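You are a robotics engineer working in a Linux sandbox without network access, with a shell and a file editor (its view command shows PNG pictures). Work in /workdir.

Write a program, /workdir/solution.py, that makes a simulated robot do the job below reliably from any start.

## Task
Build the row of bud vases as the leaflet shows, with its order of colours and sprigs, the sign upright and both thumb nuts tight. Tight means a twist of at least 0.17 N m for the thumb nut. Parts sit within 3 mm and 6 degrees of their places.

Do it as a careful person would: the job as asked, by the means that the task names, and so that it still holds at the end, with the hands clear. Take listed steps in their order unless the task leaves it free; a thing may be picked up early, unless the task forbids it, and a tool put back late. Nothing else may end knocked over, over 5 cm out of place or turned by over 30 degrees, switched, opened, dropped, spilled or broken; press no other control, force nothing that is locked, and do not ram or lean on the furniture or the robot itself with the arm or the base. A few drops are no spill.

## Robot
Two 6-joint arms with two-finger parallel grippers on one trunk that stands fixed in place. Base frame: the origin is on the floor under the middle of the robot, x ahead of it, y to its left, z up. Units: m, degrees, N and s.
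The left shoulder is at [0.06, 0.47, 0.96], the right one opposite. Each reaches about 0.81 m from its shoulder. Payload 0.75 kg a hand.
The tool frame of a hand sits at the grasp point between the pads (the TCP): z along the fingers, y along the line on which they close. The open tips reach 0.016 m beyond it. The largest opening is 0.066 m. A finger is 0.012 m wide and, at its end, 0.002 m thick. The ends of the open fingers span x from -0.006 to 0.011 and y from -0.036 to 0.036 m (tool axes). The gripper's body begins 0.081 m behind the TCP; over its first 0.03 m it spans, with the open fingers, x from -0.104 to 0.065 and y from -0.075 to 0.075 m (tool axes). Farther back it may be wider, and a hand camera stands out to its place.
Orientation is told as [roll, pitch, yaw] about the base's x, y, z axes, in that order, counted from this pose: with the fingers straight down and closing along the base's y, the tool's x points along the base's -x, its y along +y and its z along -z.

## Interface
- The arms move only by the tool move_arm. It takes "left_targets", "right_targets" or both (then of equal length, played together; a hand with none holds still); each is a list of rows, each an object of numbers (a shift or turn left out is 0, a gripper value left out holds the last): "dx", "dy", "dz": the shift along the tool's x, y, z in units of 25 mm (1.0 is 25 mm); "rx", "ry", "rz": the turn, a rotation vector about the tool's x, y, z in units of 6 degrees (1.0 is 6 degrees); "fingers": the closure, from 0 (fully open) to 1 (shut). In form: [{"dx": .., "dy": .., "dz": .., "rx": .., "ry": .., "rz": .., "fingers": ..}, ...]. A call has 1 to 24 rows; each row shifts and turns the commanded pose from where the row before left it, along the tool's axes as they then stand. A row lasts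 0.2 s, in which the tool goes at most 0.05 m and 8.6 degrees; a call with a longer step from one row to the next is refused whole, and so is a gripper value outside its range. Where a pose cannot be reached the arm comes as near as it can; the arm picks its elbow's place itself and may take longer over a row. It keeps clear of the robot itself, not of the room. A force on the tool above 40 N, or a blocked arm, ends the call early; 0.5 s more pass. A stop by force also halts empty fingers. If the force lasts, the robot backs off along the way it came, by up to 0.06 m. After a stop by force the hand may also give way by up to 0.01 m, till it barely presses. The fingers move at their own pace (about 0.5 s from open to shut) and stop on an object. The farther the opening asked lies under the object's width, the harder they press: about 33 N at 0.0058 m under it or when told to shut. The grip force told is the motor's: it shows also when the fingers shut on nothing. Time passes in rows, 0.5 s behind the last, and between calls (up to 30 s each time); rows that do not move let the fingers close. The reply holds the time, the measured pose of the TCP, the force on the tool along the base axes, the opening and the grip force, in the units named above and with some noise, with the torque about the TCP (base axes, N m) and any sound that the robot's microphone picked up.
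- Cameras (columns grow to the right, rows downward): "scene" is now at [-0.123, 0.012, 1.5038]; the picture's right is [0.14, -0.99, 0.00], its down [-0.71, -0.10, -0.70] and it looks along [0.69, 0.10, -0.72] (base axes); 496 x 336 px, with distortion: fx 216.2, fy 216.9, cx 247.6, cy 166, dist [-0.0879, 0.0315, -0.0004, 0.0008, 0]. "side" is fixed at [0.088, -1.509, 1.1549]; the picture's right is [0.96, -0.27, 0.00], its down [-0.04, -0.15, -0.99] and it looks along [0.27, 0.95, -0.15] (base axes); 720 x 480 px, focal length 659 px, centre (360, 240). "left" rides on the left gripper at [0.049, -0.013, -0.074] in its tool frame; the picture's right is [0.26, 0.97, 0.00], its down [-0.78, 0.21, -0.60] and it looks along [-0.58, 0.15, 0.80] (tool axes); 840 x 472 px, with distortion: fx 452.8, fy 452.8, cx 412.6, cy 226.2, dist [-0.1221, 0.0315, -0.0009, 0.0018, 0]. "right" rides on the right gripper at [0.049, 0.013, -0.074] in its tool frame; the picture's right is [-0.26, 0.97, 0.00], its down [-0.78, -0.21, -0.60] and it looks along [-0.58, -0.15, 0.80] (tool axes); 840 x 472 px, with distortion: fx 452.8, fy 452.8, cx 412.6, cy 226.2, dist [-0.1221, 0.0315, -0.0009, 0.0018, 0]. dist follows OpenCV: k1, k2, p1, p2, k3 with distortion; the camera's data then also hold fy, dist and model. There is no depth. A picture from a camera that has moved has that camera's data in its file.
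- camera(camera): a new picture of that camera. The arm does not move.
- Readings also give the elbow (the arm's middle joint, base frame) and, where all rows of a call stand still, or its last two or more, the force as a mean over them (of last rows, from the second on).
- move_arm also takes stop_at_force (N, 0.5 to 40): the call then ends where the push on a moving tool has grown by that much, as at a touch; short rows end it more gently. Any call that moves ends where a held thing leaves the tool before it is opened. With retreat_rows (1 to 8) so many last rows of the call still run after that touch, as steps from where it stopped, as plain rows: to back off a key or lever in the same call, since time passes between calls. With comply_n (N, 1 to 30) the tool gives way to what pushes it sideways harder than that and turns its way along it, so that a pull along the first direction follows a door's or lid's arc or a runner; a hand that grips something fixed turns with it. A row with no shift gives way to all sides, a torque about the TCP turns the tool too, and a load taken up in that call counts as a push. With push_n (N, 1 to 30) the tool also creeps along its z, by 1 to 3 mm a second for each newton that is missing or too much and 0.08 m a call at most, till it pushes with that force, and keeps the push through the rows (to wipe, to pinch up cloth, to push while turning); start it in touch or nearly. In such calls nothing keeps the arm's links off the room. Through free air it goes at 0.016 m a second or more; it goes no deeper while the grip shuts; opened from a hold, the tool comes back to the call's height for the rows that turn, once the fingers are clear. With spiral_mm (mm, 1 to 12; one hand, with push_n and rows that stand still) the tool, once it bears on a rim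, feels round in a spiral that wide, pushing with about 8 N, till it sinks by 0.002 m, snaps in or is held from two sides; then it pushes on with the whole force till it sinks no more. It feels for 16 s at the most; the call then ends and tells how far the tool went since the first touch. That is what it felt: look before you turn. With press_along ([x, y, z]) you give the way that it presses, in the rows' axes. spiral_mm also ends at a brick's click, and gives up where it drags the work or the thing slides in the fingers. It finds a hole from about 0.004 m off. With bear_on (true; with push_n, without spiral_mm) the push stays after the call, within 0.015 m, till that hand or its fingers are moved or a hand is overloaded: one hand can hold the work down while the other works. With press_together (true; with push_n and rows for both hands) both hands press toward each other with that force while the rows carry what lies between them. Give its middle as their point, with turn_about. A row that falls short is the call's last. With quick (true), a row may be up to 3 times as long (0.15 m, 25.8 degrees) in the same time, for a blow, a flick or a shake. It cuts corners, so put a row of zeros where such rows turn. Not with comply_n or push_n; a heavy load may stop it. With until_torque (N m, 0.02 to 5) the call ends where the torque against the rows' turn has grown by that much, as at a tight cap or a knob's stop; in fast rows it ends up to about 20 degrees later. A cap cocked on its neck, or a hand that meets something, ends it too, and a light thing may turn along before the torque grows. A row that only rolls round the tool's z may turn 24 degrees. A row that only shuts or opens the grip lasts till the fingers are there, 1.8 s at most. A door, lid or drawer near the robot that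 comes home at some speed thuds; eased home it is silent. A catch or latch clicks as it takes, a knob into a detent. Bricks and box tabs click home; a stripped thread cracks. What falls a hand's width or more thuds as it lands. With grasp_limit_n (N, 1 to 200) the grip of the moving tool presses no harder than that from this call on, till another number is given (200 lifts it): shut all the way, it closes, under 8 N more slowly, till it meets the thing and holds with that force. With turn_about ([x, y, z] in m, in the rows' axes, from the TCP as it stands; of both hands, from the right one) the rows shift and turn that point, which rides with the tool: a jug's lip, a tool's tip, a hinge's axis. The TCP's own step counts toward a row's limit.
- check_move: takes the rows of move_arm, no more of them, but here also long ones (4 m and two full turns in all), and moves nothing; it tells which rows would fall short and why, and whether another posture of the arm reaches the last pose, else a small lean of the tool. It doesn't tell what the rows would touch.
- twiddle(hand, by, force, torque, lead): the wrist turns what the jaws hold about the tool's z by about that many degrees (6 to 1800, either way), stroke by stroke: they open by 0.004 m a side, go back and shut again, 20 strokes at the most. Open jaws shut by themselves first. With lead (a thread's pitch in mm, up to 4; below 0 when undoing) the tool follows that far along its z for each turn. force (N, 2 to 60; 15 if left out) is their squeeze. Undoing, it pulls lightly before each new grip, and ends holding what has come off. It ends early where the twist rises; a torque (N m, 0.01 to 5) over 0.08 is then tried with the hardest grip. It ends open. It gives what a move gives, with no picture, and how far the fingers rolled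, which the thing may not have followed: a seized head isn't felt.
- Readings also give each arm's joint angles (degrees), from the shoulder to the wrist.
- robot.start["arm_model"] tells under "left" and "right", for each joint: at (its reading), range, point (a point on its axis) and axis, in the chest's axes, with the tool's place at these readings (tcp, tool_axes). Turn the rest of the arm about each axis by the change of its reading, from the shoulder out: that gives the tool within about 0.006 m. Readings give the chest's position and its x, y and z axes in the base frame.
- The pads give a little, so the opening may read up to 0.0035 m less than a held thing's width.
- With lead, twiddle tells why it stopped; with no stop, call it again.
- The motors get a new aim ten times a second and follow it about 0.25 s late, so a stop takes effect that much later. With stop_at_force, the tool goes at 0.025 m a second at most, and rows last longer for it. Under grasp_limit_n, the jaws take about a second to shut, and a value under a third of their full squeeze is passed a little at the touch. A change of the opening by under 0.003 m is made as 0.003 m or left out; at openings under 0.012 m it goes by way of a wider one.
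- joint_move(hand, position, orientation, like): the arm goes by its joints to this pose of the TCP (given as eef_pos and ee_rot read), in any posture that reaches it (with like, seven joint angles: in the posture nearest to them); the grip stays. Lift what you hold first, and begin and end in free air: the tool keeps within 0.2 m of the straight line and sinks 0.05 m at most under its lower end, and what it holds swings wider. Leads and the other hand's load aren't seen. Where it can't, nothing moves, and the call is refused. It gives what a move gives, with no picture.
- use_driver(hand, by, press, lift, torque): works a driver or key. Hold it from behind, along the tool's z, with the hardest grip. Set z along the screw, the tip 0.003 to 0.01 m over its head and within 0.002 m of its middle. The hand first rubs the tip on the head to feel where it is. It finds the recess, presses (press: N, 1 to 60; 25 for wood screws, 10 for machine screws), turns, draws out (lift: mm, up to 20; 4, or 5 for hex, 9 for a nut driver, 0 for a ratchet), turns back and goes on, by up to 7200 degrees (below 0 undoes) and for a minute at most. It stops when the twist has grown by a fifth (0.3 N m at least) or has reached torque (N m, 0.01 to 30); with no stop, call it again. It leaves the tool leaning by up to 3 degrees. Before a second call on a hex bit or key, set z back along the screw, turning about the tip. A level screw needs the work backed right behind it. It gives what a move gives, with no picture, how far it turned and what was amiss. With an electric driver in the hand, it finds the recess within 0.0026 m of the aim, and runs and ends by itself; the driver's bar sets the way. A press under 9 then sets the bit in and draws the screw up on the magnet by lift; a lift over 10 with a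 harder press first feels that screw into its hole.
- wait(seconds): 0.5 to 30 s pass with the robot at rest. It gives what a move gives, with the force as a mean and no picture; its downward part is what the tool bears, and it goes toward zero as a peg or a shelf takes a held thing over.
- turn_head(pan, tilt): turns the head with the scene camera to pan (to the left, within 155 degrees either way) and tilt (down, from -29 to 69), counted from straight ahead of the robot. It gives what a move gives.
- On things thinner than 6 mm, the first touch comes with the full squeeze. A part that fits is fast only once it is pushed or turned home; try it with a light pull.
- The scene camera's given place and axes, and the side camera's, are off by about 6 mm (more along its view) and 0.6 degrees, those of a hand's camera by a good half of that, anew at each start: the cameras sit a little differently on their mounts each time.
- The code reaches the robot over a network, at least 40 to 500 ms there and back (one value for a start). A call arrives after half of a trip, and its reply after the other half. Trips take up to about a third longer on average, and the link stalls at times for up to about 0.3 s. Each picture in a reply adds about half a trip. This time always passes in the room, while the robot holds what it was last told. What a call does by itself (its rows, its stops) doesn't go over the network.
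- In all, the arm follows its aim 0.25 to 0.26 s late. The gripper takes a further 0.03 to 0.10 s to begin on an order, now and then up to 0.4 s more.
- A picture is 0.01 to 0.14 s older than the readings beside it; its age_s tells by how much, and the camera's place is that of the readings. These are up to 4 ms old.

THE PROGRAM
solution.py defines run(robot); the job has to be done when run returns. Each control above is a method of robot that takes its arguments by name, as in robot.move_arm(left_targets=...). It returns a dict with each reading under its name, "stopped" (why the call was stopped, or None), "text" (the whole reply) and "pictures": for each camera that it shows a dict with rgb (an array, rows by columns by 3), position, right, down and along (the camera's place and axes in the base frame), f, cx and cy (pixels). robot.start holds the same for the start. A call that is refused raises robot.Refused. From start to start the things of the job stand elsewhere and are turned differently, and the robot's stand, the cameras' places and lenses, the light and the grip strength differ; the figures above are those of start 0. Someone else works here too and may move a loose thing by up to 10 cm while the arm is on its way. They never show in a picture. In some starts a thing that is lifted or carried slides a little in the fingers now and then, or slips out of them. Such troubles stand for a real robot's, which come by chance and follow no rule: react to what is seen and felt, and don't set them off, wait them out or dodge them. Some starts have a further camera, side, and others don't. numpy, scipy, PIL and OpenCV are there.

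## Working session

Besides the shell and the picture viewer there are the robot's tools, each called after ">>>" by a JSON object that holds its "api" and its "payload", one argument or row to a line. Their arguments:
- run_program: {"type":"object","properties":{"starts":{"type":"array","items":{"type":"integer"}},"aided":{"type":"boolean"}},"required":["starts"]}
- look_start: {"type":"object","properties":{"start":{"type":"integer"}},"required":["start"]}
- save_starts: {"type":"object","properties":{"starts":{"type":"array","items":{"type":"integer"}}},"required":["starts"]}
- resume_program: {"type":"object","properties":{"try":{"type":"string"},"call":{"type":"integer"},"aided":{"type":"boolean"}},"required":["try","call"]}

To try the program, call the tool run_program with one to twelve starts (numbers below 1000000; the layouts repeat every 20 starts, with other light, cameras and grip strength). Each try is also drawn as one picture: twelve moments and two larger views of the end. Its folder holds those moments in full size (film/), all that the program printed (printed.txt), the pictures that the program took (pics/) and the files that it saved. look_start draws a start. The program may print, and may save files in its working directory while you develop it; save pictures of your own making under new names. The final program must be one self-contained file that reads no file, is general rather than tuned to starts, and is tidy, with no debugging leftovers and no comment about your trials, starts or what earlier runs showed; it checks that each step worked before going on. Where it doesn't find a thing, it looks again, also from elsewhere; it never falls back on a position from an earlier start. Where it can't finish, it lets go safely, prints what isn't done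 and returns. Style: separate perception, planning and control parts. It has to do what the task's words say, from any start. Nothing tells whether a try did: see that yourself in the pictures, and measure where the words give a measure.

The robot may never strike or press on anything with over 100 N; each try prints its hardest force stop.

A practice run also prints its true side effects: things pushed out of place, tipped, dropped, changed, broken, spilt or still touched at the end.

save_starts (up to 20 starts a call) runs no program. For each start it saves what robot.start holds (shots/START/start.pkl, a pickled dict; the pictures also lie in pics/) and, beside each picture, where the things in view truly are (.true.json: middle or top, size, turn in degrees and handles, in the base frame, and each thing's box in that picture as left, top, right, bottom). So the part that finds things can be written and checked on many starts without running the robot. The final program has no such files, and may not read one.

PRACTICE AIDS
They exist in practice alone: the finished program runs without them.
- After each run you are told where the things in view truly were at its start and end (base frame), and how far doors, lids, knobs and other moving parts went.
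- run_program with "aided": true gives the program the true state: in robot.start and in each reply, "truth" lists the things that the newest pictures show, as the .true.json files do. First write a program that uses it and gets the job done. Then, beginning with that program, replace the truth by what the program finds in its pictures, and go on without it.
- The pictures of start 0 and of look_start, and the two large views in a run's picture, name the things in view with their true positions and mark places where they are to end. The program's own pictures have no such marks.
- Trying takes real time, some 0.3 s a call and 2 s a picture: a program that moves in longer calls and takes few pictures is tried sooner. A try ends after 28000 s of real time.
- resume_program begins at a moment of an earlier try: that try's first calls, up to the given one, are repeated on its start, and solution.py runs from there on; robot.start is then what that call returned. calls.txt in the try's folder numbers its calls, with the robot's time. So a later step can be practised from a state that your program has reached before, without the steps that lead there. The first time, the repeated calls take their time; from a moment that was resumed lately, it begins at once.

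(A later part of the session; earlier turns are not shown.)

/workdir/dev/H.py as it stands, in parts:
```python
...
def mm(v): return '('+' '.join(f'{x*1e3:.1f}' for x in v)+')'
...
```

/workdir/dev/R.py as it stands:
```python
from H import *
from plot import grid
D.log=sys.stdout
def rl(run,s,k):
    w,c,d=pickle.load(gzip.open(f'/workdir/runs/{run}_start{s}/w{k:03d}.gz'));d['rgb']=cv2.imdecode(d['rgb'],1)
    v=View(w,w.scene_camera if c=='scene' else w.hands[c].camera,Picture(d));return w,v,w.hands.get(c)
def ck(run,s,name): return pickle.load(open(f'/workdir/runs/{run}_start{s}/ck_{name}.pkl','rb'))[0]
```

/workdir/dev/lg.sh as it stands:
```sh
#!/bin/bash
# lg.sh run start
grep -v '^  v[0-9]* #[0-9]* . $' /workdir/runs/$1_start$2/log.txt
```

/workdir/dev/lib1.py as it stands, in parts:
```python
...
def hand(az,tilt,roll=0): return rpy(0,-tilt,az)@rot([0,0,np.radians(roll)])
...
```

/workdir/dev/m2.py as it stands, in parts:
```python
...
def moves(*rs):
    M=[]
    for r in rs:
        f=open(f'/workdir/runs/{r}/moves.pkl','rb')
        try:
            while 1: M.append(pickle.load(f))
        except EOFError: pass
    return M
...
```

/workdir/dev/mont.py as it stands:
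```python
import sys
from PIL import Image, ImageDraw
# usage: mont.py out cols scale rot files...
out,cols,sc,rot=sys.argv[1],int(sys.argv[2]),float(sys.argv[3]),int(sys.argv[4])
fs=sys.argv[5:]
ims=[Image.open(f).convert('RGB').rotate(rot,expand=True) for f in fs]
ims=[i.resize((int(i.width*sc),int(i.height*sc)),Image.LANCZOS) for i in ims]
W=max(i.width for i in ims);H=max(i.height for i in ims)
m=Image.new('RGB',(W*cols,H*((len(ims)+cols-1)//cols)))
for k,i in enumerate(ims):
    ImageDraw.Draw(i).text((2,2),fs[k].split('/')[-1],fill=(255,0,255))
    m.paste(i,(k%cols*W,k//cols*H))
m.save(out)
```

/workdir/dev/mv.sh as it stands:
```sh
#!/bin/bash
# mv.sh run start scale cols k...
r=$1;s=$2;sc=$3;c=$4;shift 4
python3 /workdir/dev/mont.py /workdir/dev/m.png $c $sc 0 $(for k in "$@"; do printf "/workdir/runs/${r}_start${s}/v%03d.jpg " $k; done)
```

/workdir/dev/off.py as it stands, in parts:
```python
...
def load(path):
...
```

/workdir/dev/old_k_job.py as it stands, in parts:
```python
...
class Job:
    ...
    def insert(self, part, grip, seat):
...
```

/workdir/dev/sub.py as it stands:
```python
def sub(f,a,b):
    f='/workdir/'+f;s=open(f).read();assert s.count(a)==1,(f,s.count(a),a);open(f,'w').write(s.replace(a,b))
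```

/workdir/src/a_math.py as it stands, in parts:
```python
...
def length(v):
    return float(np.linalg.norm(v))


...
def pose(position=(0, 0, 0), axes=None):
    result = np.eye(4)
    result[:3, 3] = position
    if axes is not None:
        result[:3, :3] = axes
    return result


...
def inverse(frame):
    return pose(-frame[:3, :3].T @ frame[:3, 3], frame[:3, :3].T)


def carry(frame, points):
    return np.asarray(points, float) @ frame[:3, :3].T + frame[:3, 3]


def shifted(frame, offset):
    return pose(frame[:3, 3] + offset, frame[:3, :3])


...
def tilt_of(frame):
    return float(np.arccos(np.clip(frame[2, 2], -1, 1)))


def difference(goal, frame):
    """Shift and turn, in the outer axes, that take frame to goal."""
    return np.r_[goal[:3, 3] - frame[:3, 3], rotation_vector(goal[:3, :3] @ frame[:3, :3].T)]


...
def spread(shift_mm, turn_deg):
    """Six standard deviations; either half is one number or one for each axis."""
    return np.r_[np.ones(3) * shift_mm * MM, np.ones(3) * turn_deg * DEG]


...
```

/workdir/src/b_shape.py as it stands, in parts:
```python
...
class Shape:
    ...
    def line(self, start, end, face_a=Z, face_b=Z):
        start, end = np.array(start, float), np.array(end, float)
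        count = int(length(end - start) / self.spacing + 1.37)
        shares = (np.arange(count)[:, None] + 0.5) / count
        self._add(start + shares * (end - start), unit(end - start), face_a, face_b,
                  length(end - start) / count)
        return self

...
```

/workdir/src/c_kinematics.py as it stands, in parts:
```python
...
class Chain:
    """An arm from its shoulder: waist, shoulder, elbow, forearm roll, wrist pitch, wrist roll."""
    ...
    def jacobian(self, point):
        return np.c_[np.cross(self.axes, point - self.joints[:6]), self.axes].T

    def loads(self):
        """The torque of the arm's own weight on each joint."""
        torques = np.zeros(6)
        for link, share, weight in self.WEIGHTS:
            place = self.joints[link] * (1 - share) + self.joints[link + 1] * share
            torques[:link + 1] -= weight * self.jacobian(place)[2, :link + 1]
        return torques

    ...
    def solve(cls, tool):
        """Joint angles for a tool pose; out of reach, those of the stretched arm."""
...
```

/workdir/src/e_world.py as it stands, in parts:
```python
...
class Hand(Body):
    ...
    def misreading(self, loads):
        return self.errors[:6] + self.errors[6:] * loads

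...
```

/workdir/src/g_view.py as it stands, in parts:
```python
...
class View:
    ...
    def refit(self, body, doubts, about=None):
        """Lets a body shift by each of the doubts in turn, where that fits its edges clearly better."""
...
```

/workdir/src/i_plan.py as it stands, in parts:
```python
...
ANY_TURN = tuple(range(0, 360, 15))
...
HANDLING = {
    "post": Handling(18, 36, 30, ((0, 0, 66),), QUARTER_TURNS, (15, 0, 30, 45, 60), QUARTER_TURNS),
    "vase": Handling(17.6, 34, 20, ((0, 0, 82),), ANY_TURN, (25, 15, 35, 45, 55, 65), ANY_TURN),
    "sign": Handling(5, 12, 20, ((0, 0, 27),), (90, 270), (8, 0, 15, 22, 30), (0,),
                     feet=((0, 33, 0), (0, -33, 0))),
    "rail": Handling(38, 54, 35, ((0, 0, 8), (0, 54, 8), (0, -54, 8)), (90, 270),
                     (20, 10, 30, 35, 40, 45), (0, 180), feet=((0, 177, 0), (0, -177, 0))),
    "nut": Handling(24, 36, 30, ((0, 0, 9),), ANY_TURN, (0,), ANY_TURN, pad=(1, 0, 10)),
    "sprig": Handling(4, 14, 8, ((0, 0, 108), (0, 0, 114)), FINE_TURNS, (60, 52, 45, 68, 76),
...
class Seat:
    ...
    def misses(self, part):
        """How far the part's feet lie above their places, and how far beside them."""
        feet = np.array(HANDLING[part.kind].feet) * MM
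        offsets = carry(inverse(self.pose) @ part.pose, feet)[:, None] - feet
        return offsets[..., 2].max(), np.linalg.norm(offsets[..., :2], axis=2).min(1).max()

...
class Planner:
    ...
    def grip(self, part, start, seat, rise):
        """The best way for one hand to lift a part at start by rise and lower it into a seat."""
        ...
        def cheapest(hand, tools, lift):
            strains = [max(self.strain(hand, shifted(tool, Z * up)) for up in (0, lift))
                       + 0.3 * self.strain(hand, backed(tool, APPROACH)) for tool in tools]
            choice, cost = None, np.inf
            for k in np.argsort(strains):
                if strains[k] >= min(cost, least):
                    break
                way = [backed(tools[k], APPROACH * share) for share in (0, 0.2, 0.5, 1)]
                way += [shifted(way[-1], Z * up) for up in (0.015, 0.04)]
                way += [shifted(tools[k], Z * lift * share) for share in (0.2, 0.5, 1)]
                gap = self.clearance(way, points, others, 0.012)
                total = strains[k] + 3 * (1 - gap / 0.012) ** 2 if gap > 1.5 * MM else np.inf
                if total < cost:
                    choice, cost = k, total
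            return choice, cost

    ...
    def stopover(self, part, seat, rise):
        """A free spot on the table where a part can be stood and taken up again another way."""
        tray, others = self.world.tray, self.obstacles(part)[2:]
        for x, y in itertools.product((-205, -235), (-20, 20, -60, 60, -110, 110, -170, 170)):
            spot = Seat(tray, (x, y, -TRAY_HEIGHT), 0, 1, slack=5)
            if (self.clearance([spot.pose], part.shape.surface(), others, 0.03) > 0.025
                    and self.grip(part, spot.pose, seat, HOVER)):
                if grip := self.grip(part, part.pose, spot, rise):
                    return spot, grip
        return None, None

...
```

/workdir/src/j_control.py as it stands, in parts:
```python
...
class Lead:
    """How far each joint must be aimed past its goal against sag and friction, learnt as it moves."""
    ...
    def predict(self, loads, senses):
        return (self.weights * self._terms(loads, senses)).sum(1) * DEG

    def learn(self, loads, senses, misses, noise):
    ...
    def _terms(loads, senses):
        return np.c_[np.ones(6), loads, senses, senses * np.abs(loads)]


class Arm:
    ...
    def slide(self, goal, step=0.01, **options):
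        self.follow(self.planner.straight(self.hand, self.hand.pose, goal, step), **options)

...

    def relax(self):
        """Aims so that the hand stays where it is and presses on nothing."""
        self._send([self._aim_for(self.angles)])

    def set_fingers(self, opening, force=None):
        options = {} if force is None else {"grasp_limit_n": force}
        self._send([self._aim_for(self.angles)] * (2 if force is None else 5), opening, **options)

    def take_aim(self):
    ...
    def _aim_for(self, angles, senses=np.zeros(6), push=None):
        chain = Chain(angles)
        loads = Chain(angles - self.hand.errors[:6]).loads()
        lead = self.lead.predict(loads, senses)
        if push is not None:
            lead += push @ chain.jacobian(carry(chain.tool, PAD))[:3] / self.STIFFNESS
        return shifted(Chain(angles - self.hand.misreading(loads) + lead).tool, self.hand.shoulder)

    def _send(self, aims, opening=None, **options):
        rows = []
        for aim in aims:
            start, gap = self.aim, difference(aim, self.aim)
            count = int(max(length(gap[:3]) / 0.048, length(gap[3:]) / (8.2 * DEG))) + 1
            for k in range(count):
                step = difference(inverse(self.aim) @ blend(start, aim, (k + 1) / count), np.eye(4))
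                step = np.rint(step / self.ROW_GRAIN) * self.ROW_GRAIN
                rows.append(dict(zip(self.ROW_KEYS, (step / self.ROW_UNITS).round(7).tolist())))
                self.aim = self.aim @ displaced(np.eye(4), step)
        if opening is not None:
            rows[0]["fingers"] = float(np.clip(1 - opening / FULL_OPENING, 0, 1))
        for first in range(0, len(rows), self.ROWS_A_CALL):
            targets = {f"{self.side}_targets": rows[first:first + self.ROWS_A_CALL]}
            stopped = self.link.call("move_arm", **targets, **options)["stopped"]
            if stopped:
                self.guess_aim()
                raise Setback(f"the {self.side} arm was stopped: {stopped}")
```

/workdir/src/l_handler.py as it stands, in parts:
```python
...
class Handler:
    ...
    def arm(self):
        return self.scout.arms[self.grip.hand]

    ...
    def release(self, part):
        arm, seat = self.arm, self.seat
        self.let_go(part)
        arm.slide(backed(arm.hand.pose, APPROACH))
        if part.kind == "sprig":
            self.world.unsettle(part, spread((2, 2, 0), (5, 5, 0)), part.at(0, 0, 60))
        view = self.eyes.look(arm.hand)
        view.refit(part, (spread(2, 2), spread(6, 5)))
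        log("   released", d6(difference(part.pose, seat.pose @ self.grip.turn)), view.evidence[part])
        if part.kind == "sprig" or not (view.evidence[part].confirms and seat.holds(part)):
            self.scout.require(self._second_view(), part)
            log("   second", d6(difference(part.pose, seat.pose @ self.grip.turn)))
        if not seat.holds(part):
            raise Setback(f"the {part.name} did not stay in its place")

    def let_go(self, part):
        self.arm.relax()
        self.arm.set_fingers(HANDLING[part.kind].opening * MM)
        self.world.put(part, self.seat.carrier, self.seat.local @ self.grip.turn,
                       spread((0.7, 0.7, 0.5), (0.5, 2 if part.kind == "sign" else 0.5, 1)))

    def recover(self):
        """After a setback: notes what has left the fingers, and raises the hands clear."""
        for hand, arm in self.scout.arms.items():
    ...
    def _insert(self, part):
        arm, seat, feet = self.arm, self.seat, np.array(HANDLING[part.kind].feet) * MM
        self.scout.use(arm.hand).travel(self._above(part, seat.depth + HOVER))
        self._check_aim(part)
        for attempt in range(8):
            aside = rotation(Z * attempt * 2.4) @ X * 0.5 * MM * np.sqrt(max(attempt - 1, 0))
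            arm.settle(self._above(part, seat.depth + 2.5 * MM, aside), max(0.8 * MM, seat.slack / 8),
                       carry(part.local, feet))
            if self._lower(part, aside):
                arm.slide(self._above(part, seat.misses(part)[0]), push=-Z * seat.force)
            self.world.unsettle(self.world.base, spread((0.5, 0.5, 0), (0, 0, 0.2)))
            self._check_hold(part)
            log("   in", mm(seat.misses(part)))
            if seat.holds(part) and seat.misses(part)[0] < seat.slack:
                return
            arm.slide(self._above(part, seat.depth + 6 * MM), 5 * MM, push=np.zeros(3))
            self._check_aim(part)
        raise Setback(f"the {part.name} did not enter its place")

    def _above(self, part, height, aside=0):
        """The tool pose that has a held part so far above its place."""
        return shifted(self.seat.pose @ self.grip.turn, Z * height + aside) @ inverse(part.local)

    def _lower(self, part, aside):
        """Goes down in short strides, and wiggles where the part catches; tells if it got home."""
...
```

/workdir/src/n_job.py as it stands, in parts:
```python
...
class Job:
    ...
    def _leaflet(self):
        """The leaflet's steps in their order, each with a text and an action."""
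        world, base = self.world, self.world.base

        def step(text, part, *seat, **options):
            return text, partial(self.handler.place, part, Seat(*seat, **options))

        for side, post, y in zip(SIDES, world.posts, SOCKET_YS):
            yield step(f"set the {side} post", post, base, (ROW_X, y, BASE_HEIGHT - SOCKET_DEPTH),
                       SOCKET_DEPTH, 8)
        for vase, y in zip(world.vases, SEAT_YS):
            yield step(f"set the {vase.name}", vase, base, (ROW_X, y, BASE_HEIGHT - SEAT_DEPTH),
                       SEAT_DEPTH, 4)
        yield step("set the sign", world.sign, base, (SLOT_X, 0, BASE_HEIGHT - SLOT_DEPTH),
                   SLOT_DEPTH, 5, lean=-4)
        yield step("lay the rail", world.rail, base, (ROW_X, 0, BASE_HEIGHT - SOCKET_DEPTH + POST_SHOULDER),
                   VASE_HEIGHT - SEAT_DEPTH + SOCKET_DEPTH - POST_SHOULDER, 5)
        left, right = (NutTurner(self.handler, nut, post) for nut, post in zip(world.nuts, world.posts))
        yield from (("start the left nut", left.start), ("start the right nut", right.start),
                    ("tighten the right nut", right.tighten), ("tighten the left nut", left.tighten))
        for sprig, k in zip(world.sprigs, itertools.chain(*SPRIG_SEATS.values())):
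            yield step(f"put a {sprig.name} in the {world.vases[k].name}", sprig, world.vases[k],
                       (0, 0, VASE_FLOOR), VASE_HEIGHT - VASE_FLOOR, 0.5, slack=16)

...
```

```bash
cd /workdir; dev/lg.sh 020 3 | cut -c1-200
```

```text
nut right tilt 0 (418.3 -252.8 747.8)
   hold 0.0219 (-0.3 -0.4 -0.8)(0.0 0.1 -0.4) nut:85,83,42 tray:16,87,50
   hold 0.0219 (-0.3 -0.4 -0.8)(0.1 0.1 -0.4) nut:85,81,41 tray:18,88,50
   hold 0.0219 (-0.4 -0.4 -0.8)(0.2 0.1 -0.4) nut:85,85,66 tray:50,87,89
   hold 0.0219 (-0.4 -0.4 -0.8)(0.2 0.1 -0.4) nut:85,85,73 tray:46,88,50
   in (1.6 1.6)
   released (4.7 1.4 -1.7)(0.2 -0.1 -0.0) Evidence(samples=98, edges=0.8596749429396492, colour=0.984310103966114)
SETBACK start the left nut there is no way to grip the nut 437
== x437 call 437 t 927.1
end call 440 t 948.8
```

```bash
cd /workdir; cat runs/020_start3/log.txt | grep "^  v"; ls runs/020_start3/v*; dev/mv.sh 020 3 0.75 2 89 90; grep -o "^4[23][0-9] move_arm\|right_eef_pos: [^|]*\|right_force: [^|]*\|right_grip_width: [^|]*" runs/020_start3/text.txt | paste -s | sed 's/\t\(4[0-9][0-9] \)/\n\1/g' | tail -8 | cut -c1-170
```

```text
  v84 #416 r 
  v85 #418 r 
  v86 #421 r 
  v87 #423 r 
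  v88 #426 r 
  v89 #433 r 
  v90 #437 r 
runs/020_start3/v084.jpg
runs/020_start3/v085.jpg
runs/020_start3/v086.jpg
runs/020_start3/v087.jpg
runs/020_start3/v088.jpg
runs/020_start3/v089.jpg
runs/020_start3/v090.jpg
430 move_arm	right_eef_pos: [0.3315, 0.0033, 0.7623] 	right_force: [1.1, 2.3, 2.5] 	right_grip_width: 0.0219 
431 move_arm	right_eef_pos: [0.3312, 0.0045, 0.7615] 	right_force: [-6.4, -13.8, 1.8] 	right_grip_width: 0.0219 
432 move_arm	right_eef_pos: [0.3313, 0.006, 0.7615] 	right_force: [8.4, 14.8, -5.3] 	right_grip_width: 0.0219 
434 move_arm	right_eef_pos: [0.3319, 0.0071, 0.7613] 	right_force: [5.5, 10.7, -3.3] 	right_grip_width: 0.0219 
435 move_arm	right_eef_pos: [0.3323, 0.0079, 0.7613] 	right_force: [2.7, 4.1, -1.8] 	right_grip_width: 0.0357 
436 move_arm	right_eef_pos: [0.3309, 0.0072, 0.8122] 	right_force: [-0.4, -0.5, -5.5] 	right_grip_width: 0.0357 
438 move_arm	right_eef_pos: [0.4149, -0.1204, 1.0496] 	right_force: [12.1, 12.8, 6.4] 	right_grip_width: 0.0357 
439 move_arm	right_eef_pos: [0.3907, -0.4326, 1.0491] 	right_force: [9.8, 2.2, 2.8] 	right_grip_width: 0.0357 	right_eef_pos: [0.3167, -0.505, 1.0229] 	right_force: [6.8,
```

View /workdir/dev/m.png

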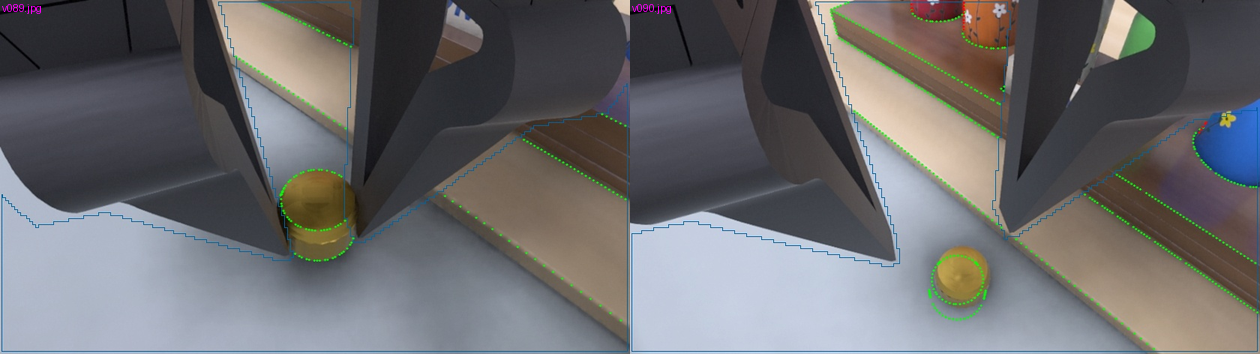

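```bash
cd /workdir; cat > dev/tx.py <<'E'
"""tx.py run start side first last : joint readings per call"""
import sys,re;from R import *
run,s,side,a,b=sys.argv[1:6]
for l in open(f'/workdir/runs/{run}_start{s}/text.txt'):
    k=int(l.split()[0])
    if int(a)<=k<=int(b) and f'{side}_eef_pos' in l:
        g=lambda n:json.loads(re.findall(f'{side}_{n}: ([^|]*)',l)[-1])
        T=pose(np.array(g('eef_pos'))-SHOULDER*(1,SIDES[side],1),Rotation.from_euler('xyz',g('ee_rot'),degrees=True).as_matrix()@FINGERS_DOWN)
        print(k,l.split()[1][:5],mm(g('eef_pos')),Chain.solve(T)/DEG,g('force'),g('wrist_torque')[2],g('grip_width'),g('grasp_force'))
E
cd dev; python3 tx.py 020 3 right 415 436; cat m2.py; python3 - <<'E'
from R import *
f=open('/workdir/runs/020_start3/moves.pkl','rb')
while 1:
    try:m=pickle.load(f)
    except EOFError:break
    print(m['call'],'want',(m['path'][-1]-m['q0'])/DEG,'miss',(m['q']-m['path'][-1])/DEG,'lead',(m['c']-m['q'])/DEG)
E
```

```text
415 move_ (417.0 -247.1 816.5) [ 32.55  26.07 102.51  -1.55  51.15   1.72] [-7.4, -4.1, 1.3] -0.12 0.0399 0.2
417 move_ (419.4 -246.8 767.7) [ 32.46  32.4  103.09  -1.87  44.03   1.6 ] [0.9, 1.2, 3.1] 0.05 0.0399 0.2
419 move_ (418.1 -246.2 766.2) [ 32.53  32.68 102.93  -1.58  44.32   2.05] [-4.6, -4.3, 2.3] 0.04 0.0399 0.1
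420 move_ (418.7 -245.9 766.8) [ 32.52  32.6  102.93  -1.59  44.2    2.15] [2.7, 2.7, 0.3] -0.01 0.0219 29.0
422 move_ (418.3 -246.2 780.8) [ 32.56  30.79 102.76  -1.66  46.39   2.2 ] [-0.2, -1.8, -7.1] 0.05 0.0219 29.0
424 move_ (349.2 -16.2 869.6) [57.97 42.47 61.37 -1.34 76.07  0.5 ] [-7.3, -13.4, -0.9] -0.02 0.0219 29.0
425 move_ (330.2 5.4 776.2) [60.83 51.6  62.76 -1.32 65.24  0.18] [0.5, 0.8, 2.2] 0.0 0.0219 29.1
427 move_ (331.9 5.6 763.0) [60.68 53.15 62.42 -1.33 64.02  0.06] [-7.6, -12.1, 3.8] -0.11 0.0219 28.8
428 move_ (332.2 4.0 763.0) [60.72 53.11 62.5  -1.78 64.29  0.59] [2.3, 4.6, -5.5] 0.05 0.0219 28.8
429 move_ (331.6 6.3 764.3) [60.71 52.89 62.67 -1.22 63.74  0.15] [7.7, 15.4, -5.1] -0.09 0.0219 29.4
430 move_ (331.5 3.3 762.3) [60.67 52.97 62.93 -1.56 63.99  0.05] [1.1, 2.3, 2.5] 0.04 0.0219 29.0
431 move_ (331.2 4.5 761.5) [60.72 53.25 62.53 -1.44 64.11  0.26] [-6.4, -13.8, 1.8] 0.11 0.0219 28.6
432 move_ (331.3 6.0 761.5) [60.68 53.24 62.56 -1.11 63.69 -0.23] [8.4, 14.8, -5.3] -0.09 0.0219 29.3
434 move_ (331.9 7.1 761.3) [60.68 53.23 62.62 -1.11 63.24 -0.22] [5.5, 10.7, -3.3] -0.01 0.0219 29.2
435 move_ (332.3 7.9 761.3) [60.68 53.2  62.68 -1.11 62.9  -0.21] [2.7, 4.1, -1.8] 0.02 0.0357 0.0
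436 move_ (330.9 7.2 812.2) [60.7  48.2  62.01 -0.85 68.69 -0.19] [-0.4, -0.5, -5.5] -0.07 0.0357 0.1
from R import *
from plot import *
def moves(*rs):
    M=[]
    for r in rs:
        f=open(f'/workdir/runs/{r}/moves.pkl','rb')
        try:
            while 1: M.append(pickle.load(f))
        except EOFError: pass
    return M
if __name__=='__main__':
  M=[m for m in moves('008_start3','010_start3','011_start3') if m['side']=='left' and m['push'] is None]
  print(len(M))
  W,H=1400,170;im=np.full((6*H,W,3),255,np.uint8)
  for j in range(6):
    lead=np.array([(m['c']-m['q'])[j] for m in M])/DEG;ld=np.array([m['loads'][j] for m in M]);s=np.array([2*m['senses'][j]-1 for m in M]);dq=np.array([(m['q']-m['q0'])[j] for m in M])/DEG
    ok=np.abs(dq)>.1
    A=np.c_[np.ones(len(M)),ld,s,s*np.abs(ld)];x=np.linalg.lstsq(A[ok],lead[ok],rcond=None)[0];r=lead-A@x
    print(j,x.round(3),r[ok].std().round(3),'small',r[ok&(np.abs(dq)<1.5)].std().round(3))
    for g in (-.5,0,.5): cv2.line(im,(0,int(j*H+H/2-g*100)),(W,int(j*H+H/2-g*100)),(200,200,200))
    for k in range(len(M)):
        cv2.circle(im,(int(5+k*(W-10)/len(M)),int(j*H+H/2-r[k]*100)),4 if abs(dq[k])>3 else 2,((0,0,255) if s[k]>0 else (255,0,0)) if ok[k] else (160,160,160),-1)
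  cv2.imwrite('m.png',im)
415 want [ -0.88   6.61 -19.05   1.62  28.08  -1.55] miss [-0.   -0.14  0.41  0.04 -0.26  0.06] lead [-0.25 -0.27 -1.17  0.07  0.35 -0.3 ]
417 want [-0.06  6.5   0.4  -0.09 -6.66 -0.05] miss [-0.09 -0.09  0.05 -0.29 -0.14 -0.06] lead [-0.17 -0.25 -0.23  0.08  0.09 -0.21]
419 want [ 0.05  0.14 -0.23  0.26  0.45  0.06] miss [-0.02  0.19 -0.12  0.01  0.14  0.39] lead [ 0.33 -0.54 -0.79  0.06  0.14  0.19]
422 want [ 0.   -2.09 -0.14  0.01  2.24  0.01] miss [-0.01  0.35 -0.23 -0.06  0.34  0.  ] lead [ 0.03 -2.01 -0.64  0.02 -0.14  0.1 ]
425 want [ 28.14  21.01 -40.36   0.19  19.39  -1.99] miss [ 0.11 -0.1   0.15  0.1  -0.16  0.  ] lead [ 0.18 -0.47 -0.44 -0.01  0.09 -0.23]
427 want [-0.16  1.68 -0.49 -0.1  -0.82 -0.02] miss [-0.02  0.11 -0.33  0.04  0.12 -0.08] lead [-0.23 -0.69 -0.6  -0.21 -0.25  0.15]
428 want [ 0.02 -0.11  0.33 -0.04 -0.12  0.08] miss [ 0.02  0.08 -0.25 -0.4   0.38  0.45] lead [-0.   -2.43 -0.01  0.23 -0.5  -0.04]
429 want [-0.02 -0.08  0.25  0.4  -0.38 -0.45] miss [ 0.   -0.14 -0.08  0.15 -0.17  0.01] lead [ 0.01 -2.27 -0.02  0.01 -0.14 -0.34]
430 want [-0.    0.14  0.08 -0.15  0.17 -0.01] miss [-0.03 -0.06  0.18 -0.19  0.08 -0.08] lead [ 0.04 -0.53 -0.32  0.1   0.02 -0.  ]
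431 want [ 0.03  0.06 -0.18  0.19 -0.08  0.08] miss [ 0.02  0.22 -0.22 -0.07  0.21  0.12] lead [-0.01 -0.79 -0.63  0.21 -0.42  0.08]
432 want [-0.02 -0.11  0.22  0.07 -0.31 -0.12] miss [-0.02  0.1  -0.2   0.26 -0.1  -0.37] lead [ 0.04 -2.36  0.15 -0.12 -0.21  0.06]
436 want [-0.03 -4.92 -0.65 -0.02  5.57  0.01] miss [ 0.05 -0.08 -0.03  0.27  0.21  0.02] lead [-0.04 -2.26 -0.79 -0.2  -0.18 -0.13]
440 want [-67.75 -66.24  54.18  -0.74  13.22  -7.47] miss [ 0.56 -0.46 -0.07 -0.19  0.15  0.29] lead [-0.8  -0.6  -0.13  0.16 -0.44 -0.7 ]
```

```bash
cd /workdir/dev; cat > m6.py <<'E'
from m2 import *
M=[m for m in moves('019_start3','020_start3','017_start3') if m['side']=='right']
print(len(M))
L=np.array([(m['c']-m['q']) for m in M])/DEG;Sn=np.array([m['senses'] for m in M]);ld=np.array([m['loads'] for m in M]);dc=np.array([m['c']-m['c0'] for m in M])/DEG;dq=np.array([m['q']-m['q0'] for m in M])/DEG
Rr=[]
for j in range(6):
    A=np.c_[np.ones(len(M)),ld[:,j],Sn];ok=np.abs(L[:,j])<4
    x=np.linalg.lstsq(A[ok],L[ok,j],rcond=None)[0];r=(L[:,j]-A@x)*ok;Rr.append(r)
    print(j,x.round(2),r.std().round(3),'autocorr',[np.corrcoef(r[k:],r[:-k])[0,1].round(2).item() for k in (1,2,3,5)])
print(np.corrcoef(Rr))
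print(np.round(Rr[4],1))
E
python3 m6.py; python3 tx.py 019 3 right 416 452 | cut -c1-90
```

```text
152
0 [0.01 0.   0.28 0.01 0.01 0.01 0.01 0.  ] 0.103 autocorr [0.17, 0.12, 0.07, 0.12]
1 [ 0.16 -0.16 -0.    0.84 -0.04 -0.04 -0.01 -0.05] 0.195 autocorr [0.24, 0.18, 0.13, -0.07]
2 [-0.41 -0.04 -0.04 -0.11  0.45  0.03 -0.01  0.1 ] 0.339 autocorr [0.24, 0.18, 0.11, 0.04]
3 [ 0.01 -0.63 -0.02  0.02  0.01  0.1   0.02  0.01] 0.311 autocorr [0.27, -0.04, 0.12, 0.01]
4 [-0.03 -0.27  0.05  0.06 -0.02 -0.02  0.08 -0.1 ] 0.224 autocorr [0.17, 0.05, 0.07, 0.05]
5 [ 0.02 -0.    0.    0.01 -0.   -0.04  0.01  0.21] 0.366 autocorr [0.26, -0.04, 0.13, 0.01]
[[ 1.    0.03 -0.15 -0.09  0.07  0.18]
 [ 0.03  1.   -0.77  0.07  0.49 -0.04]
 [-0.15 -0.77  1.   -0.13 -0.7   0.13]
 [-0.09  0.07 -0.13  1.   -0.07 -0.89]
 [ 0.07  0.49 -0.7  -0.07  1.    0.07]
 [ 0.18 -0.04  0.13 -0.89  0.07  1.  ]]
[ 0.1 -0.   0.1  0.1  0.3  0.   0.1 -0.2  0.2 -0.3  0.2  0.  -0.2  0.1  0.1  0.1  0.  -0.3  0.5  0.1  0.4 -0.1  0.   0.  -0.2 -0.1  0.9  0.1  0.2 -0.3  0.1  0.4 -0.1  0.1  0.1  0.   0.4  0.4 -0.1  0.   0.   0.1  0.2
 -0.3 -0.5 -0.2  0.  -0.1  0.1 -0.1 -0.2 -0.1 -0.4 -0.1 -0.   0.1  0.1  0.   0.3 -0.  -0.3  0.  -0.2  0.1 -0.1 -0.1 -0.1 -0.3  0.  -0.1 -0.4 -0.2 -0.1 -0.1  0.1  0.1 -0.  -0.3  0.2  0.  -0.1  0.1 -0.2  0.3 -0.1 -0.
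  0.2  0.  -0.1 -0.   0.1 -0.  -0.2 -0.2 -0.2 -0.2  0.1  0.1  0.2 -0.2 -0.2  0.1 -0.2 -0.4 -0.5 -0.1  0.1  0.2  0.2 -0.2  0.  -0.2 -0.2 -0.   0.2  0.1  0.1 -0.2  0.  -0.2 -0.2 -0.  -0.1 -0.3 -0.1 -0.2 -0.3 -0.1  0.6
 -0.2 -0.   0.7  0.4  0.1  0.2  0.2 -0.1 -0.4  0.1 -0.3  0.1 -0.3 -0.3  0.3  0.1  0.1  0.4  0.3  0.   0.1  0.1  0.1]
416 move_ (639.7 -399.3 895.4) [ -10.98   52.13   60.37   66.46   79.05 -108.98] [-1.2, 0.
417 move_ (639.4 -399.4 879.4) [ -11.     53.54   60.88   66.85   78.19 -110.87] [1.9, 0.0
419 move_ (638.0 -399.1 878.2) [ -11.01   53.65   60.98   66.86   78.48 -110.86] [8.1, -1.
420 move_ (646.2 -366.5 862.8) [  -7.51   55.97   59.42   67.98   75.32 -110.08] [-15.0, 2
421 move_ (648.9 -352.3 857.7) [  -6.     56.78   58.75   68.4    74.04 -109.75] [-15.0, 0
423 move_ (650.8 -352.4 857.9) [  -6.     56.94   58.51   68.7    73.77 -110.16] [-7.9, 1.
424 move_ (649.9 -352.4 857.9) [  -6.01   56.95   58.44   68.49   74.06 -109.61] [4.3, 0.2
425 move_ (650.3 -352.9 858.6) [  -6.05   56.89   58.41   68.49   74.02 -109.59] [12.6, -0
426 move_ (649.8 -353.0 858.9) [  -6.08   56.88   58.37   68.4    74.22 -109.66] [-5.1, 0.
428 move_ (651.2 -352.0 912.8) [  -5.98   52.06   56.97   67.     76.64 -103.62] [-1.0, 0.
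430 move_ (652.4 -227.9 1042.7) [ 11.23  47.71  29.78  38.66  78.09 -45.79] [-4.7, -1.9, -
431 move_ (558.8 29.6 1047.6) [ 48.83  48.24  30.35 -16.88  53.49  15.59] [14.7, 17.4, 4.1
432 move_ (455.5 162.2 993.8) [ 64.82  53.92  40.39 -56.14  32.41  61.62] [1.1, 1.9, 4.7] 
434 move_ (455.3 161.9 991.3) [ 64.82  53.94  40.72 -56.29  32.33  61.78] [0.2, 0.1, 2.0] 
435 move_ (455.5 161.9 990.3) [ 64.8   54.04  40.65 -56.16  32.34  61.64] [0.3, -1.3, 2.6]
437 move_ (459.4 159.4 980.8) [ 64.45  54.04  43.05 -60.94  30.58  66.74] [2.8, 7.5, -2.2]
438 move_ (460.4 158.6 981.7) [ 64.45  54.08  42.93 -61.49  30.91  67.22] [6.9, 15.9, -3.7
439 move_ (458.5 158.9 976.8) [ 64.47  53.95  43.8  -61.35  30.32  67.27] [7.6, 18.2, -3.8
440 move_ (458.5 158.4 970.8) [ 64.5   54.23  44.36 -62.61  30.18  68.74] [0.0, -1.9, 3.2]
441 move_ (457.8 158.2 965.9) [ 64.59  54.35  45.12 -64.28  29.9   70.69] [0.9, 2.5, 3.7] 
442 move_ (457.3 158.8 957.6) [ 64.59  54.9   45.48 -65.05  29.45  71.6 ] [-1.0, -3.1, 2.9
443 move_ (457.4 158.3 928.2) [ 64.57  56.76  47.83 -73.04  27.8   80.66] [1.4, 2.0, 3.6] 
444 move_ (456.9 158.6 898.2) [ 64.6   59.35  48.65 -79.41  26.91  87.84] [1.1, 2.1, 2.2] 
445 move_ (456.9 159.2 891.4) [ 64.57  60.09  48.35 -79.72  26.66  87.5 ] [-4.6, -7.7, 4.8
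446 move_ (457.8 158.6 885.7) [ 64.59  60.83  48.   -80.44  27.05  88.68] [-1.9, -4.2, 2.3
447 move_ (455.6 157.9 885.6) [ 64.6   60.13  49.43 -81.83  26.41  90.39] [7.5, 15.0, -7.9
449 move_ (454.6 156.0 885.2) [ 64.6   59.53  51.05 -85.02  26.21  93.77] [7.0, 14.8, -4.1
450 move_ (454.5 155.8 884.9) [ 64.58  59.46  51.31 -85.67  26.1   94.33] [5.1, 11.4, -4.8
451 move_ (416.5 128.5 903.2) [ 67.01  48.45  69.8  -99.45  28.62 110.82] [6.6, 13.6, -6.4
```

```bash
cd /workdir/dev; cat > m7.py <<'E'
from m2 import *
M=[m for m in moves('019_start3') if m['side']=='right']
w=ck('019',3,'s0').world;h=w.hands['right']
U=Lead.USUAL;E=[];A=[];V=[]
for m in M:
    if (m['senses'][:3]==0).any(): continue
    lead=(U*Lead._terms(m['loads'],m['senses'])).sum(1)*DEG;mis=h.misreading(m['loads'])
    aim=Chain(m['c']-mis).tool;imp=Chain(m['q']-mis+lead).tool
    E.append(difference(imp,aim));A.append(shifted(aim,h.shoulder));V.append(m['call'])
E=np.array(E)/spread(1,1);A=np.array(A)
print(len(E),E.mean(0),E.std(0));print(np.corrcoef(E.T))
Et=np.array([np.r_[a[:3,:3].T@e[:3],a[:3,:3].T@e[3:]] for a,e in zip(A,E)]);print('tool',Et.mean(0),Et.std(0))
for k in range(3):
    for per in (.5,1,2): print(k,per,abs(np.mean((E[:,k]-E[:,k].mean())*np.exp(2j*np.pi*A[:,k,3]*1e3/per))).round(3),end=' | ')
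    print()
W,H=1300,150;im=np.full((6*H,W,3),255,np.uint8)
for j in range(6):
    sc=40 if j<3 else 120
    for g in (-1,0,1): cv2.line(im,(0,int(j*H+H/2-g*sc*(1 if j<3 else .3))),(W,int(j*H+H/2-g*sc*(1 if j<3 else .3))),(200,200,200))
    cv2.polylines(im,[np.c_[np.linspace(5,W-5,len(E)),j*H+H/2-E[:,j]*sc].astype(np.int32)],False,(200,0,0))
cv2.imwrite('m.png',im)
E
python3 m7.py
```

```text
76 [-0.13 -0.01 -1.16 -0.06  0.12  0.05] [1.01 1.02 1.17 0.2  0.2  0.18]
[[ 1.   -0.19  0.22  0.06 -0.22 -0.43]
 [-0.19  1.   -0.01  0.36  0.27  0.44]
 [ 0.22 -0.01  1.    0.44 -0.44 -0.24]
 [ 0.06  0.36  0.44  1.   -0.04 -0.08]
 [-0.22  0.27 -0.44 -0.04  1.    0.25]
 [-0.43  0.44 -0.24 -0.08  0.25  1.  ]]
tool [ 1.    0.29  0.67 -0.09  0.13  0.05] [1.06 1.07 1.01 0.21 0.16 0.18]
0 0.5 0.273 | 0 1 0.028 | 0 2 0.197 | 
1 0.5 0.065 | 1 1 0.065 | 1 2 0.095 | 
2 0.5 0.175 | 2 1 0.066 | 2 2 0.086 | 
```

View /workdir/dev/m.png

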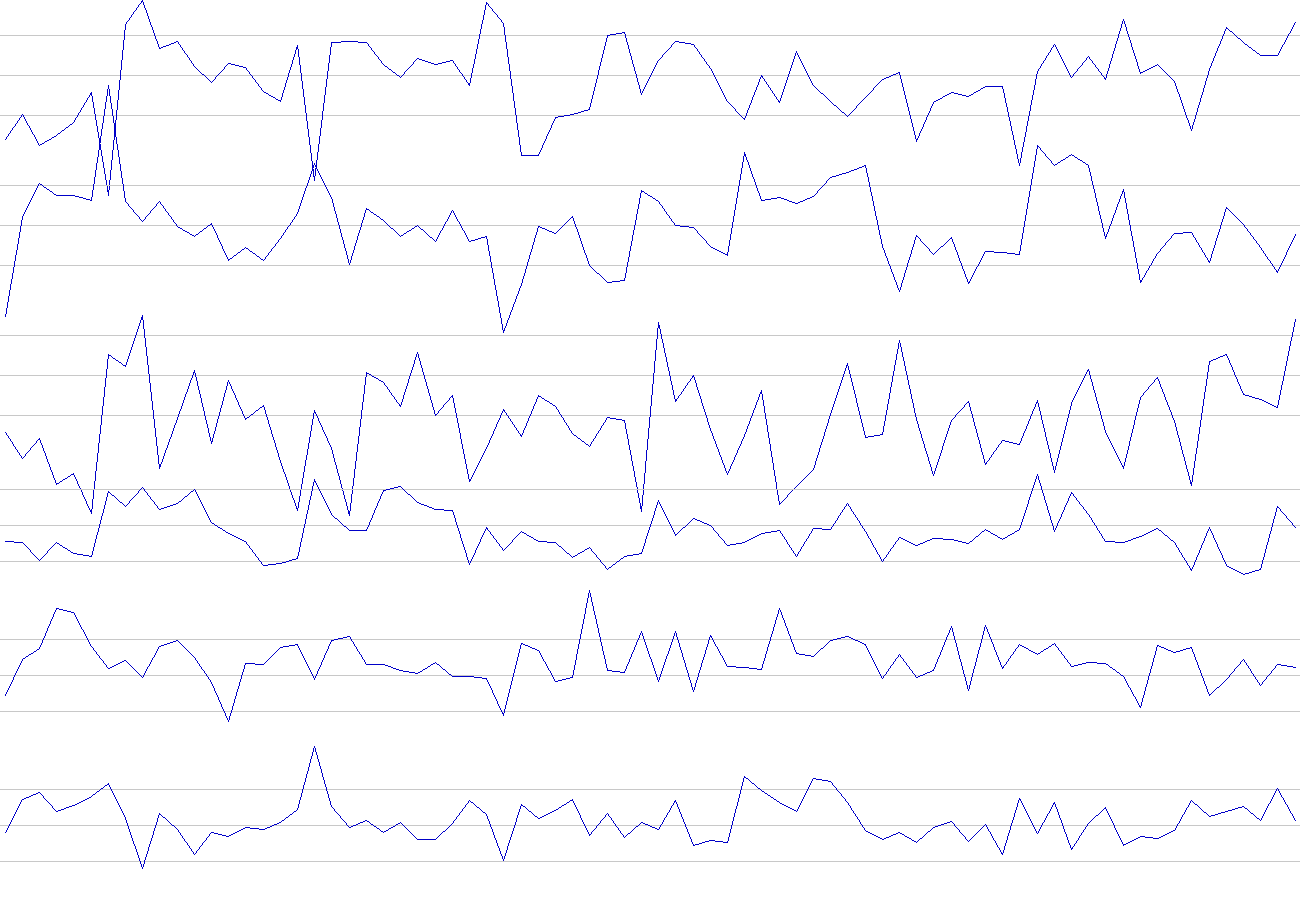

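```bash
cd /workdir/dev; cat > m8.py <<'E'
from m2 import *
from scipy.linalg import block_diag
from scipy.optimize import minimize
sets=[[m for m in moves(*r) if m['side']==s] for r,s in ((('019_start3',),'right'),(('017_start3',),'right'),(('020_start3',),'right'),(('008_start3',),'left'),(('008_start3',),'right'),(('010_start3',),'left'))]
for M in sets:
    for m in M:
        c=Chain(m['q']);m['J']=c.jacobian(c.tool[:3,3])*DEG/spread(1,1)[:,None];m['T']=block_diag(*Lead._terms(m['loads'],m['senses']));m['y']=(m['c']-m['q'])/DEG;m['d']=np.abs(m['q']-m['q0']).max()/DEG
        m['last']=np.abs(m['path'][-1]-(m['path'][-2] if len(m['path'])>1 else m['q0'])).max()/DEG
def old():
    out=[]
    for M in sets:
        l=Lead()
        for m in M:
            if m['push'] is not None: continue
            r=(m['y']-l.predict(m['loads'],m['senses'])/DEG)*(m['senses']!=0);out.append((m['d'],length((m['J']@r)[:3]*(1,1,.6)),length(r[:3])));l.learn(m['loads'],m['senses'],r*DEG,.13+.05*m['last'])
    return np.array(out)
def new(p):
    sj,sc,sr,qj,qc,qm,qr,sw,big=np.exp(p);out=[]
    for M in sets:
        x=np.r_[Lead.USUAL.ravel(),np.zeros(6)];P=np.diag(np.r_[Lead.DOUBT.ravel(),[.5]*3,[.05]*3]**2)
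        for m in M:
            if m['push'] is not None: continue
            Ji=np.linalg.inv(m['J']);ok=m['senses']!=0;H=np.c_[m['T'],Ji][ok];f=min(m['d']/20,1)
            P=P+np.diag(np.r_[np.tile([qj,0,0,0],6),[qc+qm*f]*3,[qr*(.3+f)]*3]**2)
            R=(Ji@np.diag([sc**2]*3+[sr**2]*3)@Ji.T+np.diag([sj**2]*3+[sw**2]*3))[np.ix_(ok,ok)]*(1+big*m['last'])**2
            r=np.zeros(6);r[ok]=m['y'][ok]-H@x;out.append((m['d'],length((m['J']@r)[:3]*(1,1,.6)),length(r[:3])))
            K=P@H.T@np.linalg.inv(H@P@H.T+R);x=x+K@r[ok];P=P-K@H@P
    return np.array(out)
def rep(o): s=o[:,0]<3;b=~s&(o[:,0]<12);return s.sum(),o[s,1].mean().round(3),o[b,1].mean().round(3),o[:,1].mean().round(3),o[s,2].mean().round(3)
print(rep(old()));p0=np.log([.08,.35,.05,.01,.1,.5,.03,.1,.2]);print(rep(new(p0)))
r=minimize(lambda p:(lambda o:o[o[:,0]<12,1].mean()+.5*o[:,2].mean())(new(p))+.003*((p-p0)**2).sum(),p0,method='Powell',options=dict(maxfev=600));print(np.exp(r.x).round(3).tolist(),rep(new(r.x)))
E
python3 m8.py
```

```text
(np.int64(145), np.float64(1.516), np.float64(1.436), np.float64(1.592), np.float64(0.262))
(np.int64(145), np.float64(1.459), np.float64(1.336), np.float64(1.536), np.float64(0.259))
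[0.067, 0.316, 0.27, 0.012, 0.059, 0.194, 0.043, 0.089, 0.151] (np.int64(145), np.float64(1.403), np.float64(1.264), np.float64(1.497), np.float64(0.253))
```

```bash
cd /workdir; cat > /tmp/e3.py <<'E'
import sys; sys.path.insert(0,'/workdir/dev')
from sub import sub
sub('src/j_control.py','''    def relax(self):
        """Aims so that the hand stays where it is and presses on nothing."""
        self._send([self._aim_for(self.angles)])

    def set_fingers(self, opening, force=None):
        options = {} if force is None else {"grasp_limit_n": force}
        self._send([self._aim_for(self.angles)] * (2 if force is None else 5), opening, **options)
''','''    def press(self, force):
        self.slide(shifted(self.hand.pose, -Z * 0.5 * MM), push=-Z * force)

    def set_fingers(self, opening, force=None):
        """First aims so that the hand stays where it is and presses on nothing."""
        options = {} if force is None else {"grasp_limit_n": force}
        self._send([self._aim_for(self.angles)] * (4 if force is None else 7), opening, 2, **options)
''')
sub('src/j_control.py','def _send(self, aims, opening=None, **options):','def _send(self, aims, opening=None, opening_row=0, **options):')
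sub('src/j_control.py','rows[0]["fingers"]','rows[opening_row]["fingers"]')
sub('src/l_handler.py','''        self.arm.relax()
        self.arm.set_fingers(HANDLING[part.kind].opening * MM)
        self.world.put(part, self.seat.carrier, self.seat.local @ self.grip.turn,
                       spread((0.7, 0.7, 0.5), (0.5, 2 if part.kind == "sign" else 0.5, 1)))
''','''        self.arm.set_fingers(HANDLING[part.kind].opening * MM)
        seat, home = self.seat, self.seat.local @ self.grip.turn
        if not seat.depth:
            home[:2, 3] = carry(inverse(seat.carrier.pose), part.position)[:2]
        self.world.put(part, seat.carrier, home, spread((0.8, 0.8, 0.5), (0.5, 0.5 + tilt_of(home) / DEG, 1)))
''')
sub('src/l_handler.py','view.refit(part, (spread(2, 2), spread(6, 5)))','view.refit(part, (spread((3, 3, 0), (0, 0, 3)), spread(2, 2), spread(6, 5)))')
sub('src/l_handler.py','''            if self._lower(part, aside):
                arm.slide(self._above(part, seat.misses(part)[0]), push=-Z * seat.force)
''','''            if self._lower(part, aside) and seat.force:
                arm.press(seat.force)
''')
sub('src/l_handler.py','max(0.8 * MM, seat.slack / 8)','min(seat.slack / 2.7, 2 * MM)')
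sub('src/i_plan.py','0, 1, slack=5)','0, 0, slack=8)')
sub('src/i_plan.py','if gap > 1.5 * MM else','if gap > MM else')
sub('src/i_plan.py','((0, 0, 9),), ANY_TURN, (0,)','((0, 0, 9.5),), ANY_TURN, (0,)')
sub('src/n_job.py','0.5, slack=16','0, slack=16')
E
python3 /tmp/e3.py; python3 -c "import solution"
```

```text
(no output)
```

>>> {"api": "resume_program", "payload": {
  "try": "014_start3",
  "call": 414
}}

```text
start 3: the program ran to its end; ended at 1625 s after 256 calls; force stops 0; side effects: none; picture: runs/021_start3/film.png
truly, at the start (base frame, m): vase stand base middle [0.457, 0.022, 0.761], turned -90.0 degrees; square post middle [0.492, -0.243, 0.799], turned -90.0 degrees; square post middle [0.492, -0.323, 0.799], turned -90.0 degrees; red bud vase middle [0.582, 0.277, 0.796], turned -90.0 degrees; money plant sprig middle [0.656, -0.235, 0.835], turned -90.0 degrees; orange bud vase middle [0.497, 0.277, 0.796], turned -40.0 degrees; yellow silk flower middle [0.58, -0.231, 0.824], turned -90.0 degrees; white bud vase middle [0.582, 0.342, 0.796], turned 10.0 degrees; money plant sprig middle [0.656, -0.295, 0.835], turned -90.0 degrees; green bud vase middle [0.497, 0.407, 0.796], turned 60.0 degrees; yellow silk flower middle [0.58, -0.291, 0.824], turned -90.0 degrees; blue bud vase middle [0.582, 0.407, 0.796], turned 110.0 degrees; money plant sprig middle [0.656, -0.355, 0.835], turned -90.0 degrees; purple bud vase middle [0.497, 0.342, 0.796], turned 160.0 degrees; yellow silk flower middle [0.58, -0.351, 0.824], turned -90.0 degrees; neck rail middle [0.587, 0.022, 0.768], turned -90.0 degrees
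truly, at the end (base frame, m): vase stand base middle [0.458, 0.022, 0.761], turned -90.0 degrees; square post middle [0.469, 0.199, 0.806], turned 87.0 degrees; square post middle [0.47, -0.155, 0.805], turned -92.0 degrees; red bud vase middle [0.47, 0.158, 0.811], turned -131.0 degrees; money plant sprig middle [0.657, -0.235, 0.835], turned -90.0 degrees; orange bud vase middle [0.47, 0.104, 0.811], turned -58.0 degrees; yellow silk flower middle [0.579, -0.23, 0.824], turned -90.0 degrees; white bud vase middle [0.47, 0.048, 0.811], turned -37.0 degrees; money plant sprig middle [0.657, -0.295, 0.835], turned -89.0 degrees; green bud vase middle [0.47, -0.006, 0.811], turned 51.0 degrees; yellow silk flower middle [0.579, -0.29, 0.824], turned -90.0 degrees; blue bud vase middle [0.471, -0.059, 0.811], turned 82.0 degrees; money plant sprig middle [0.657, -0.355, 0.835], turned -90.0 degrees; purple bud vase middle [0.47, -0.112, 0.811], turned -172.0 degrees; yellow silk flower middle [0.579, -0.35, 0.824], turned -90.0 degrees; neck rail middle [0.469, 0.022, 0.843], turned -90.0 degrees
nut tightened to 0.32 N m
nut tightened to 0.31 N m
```

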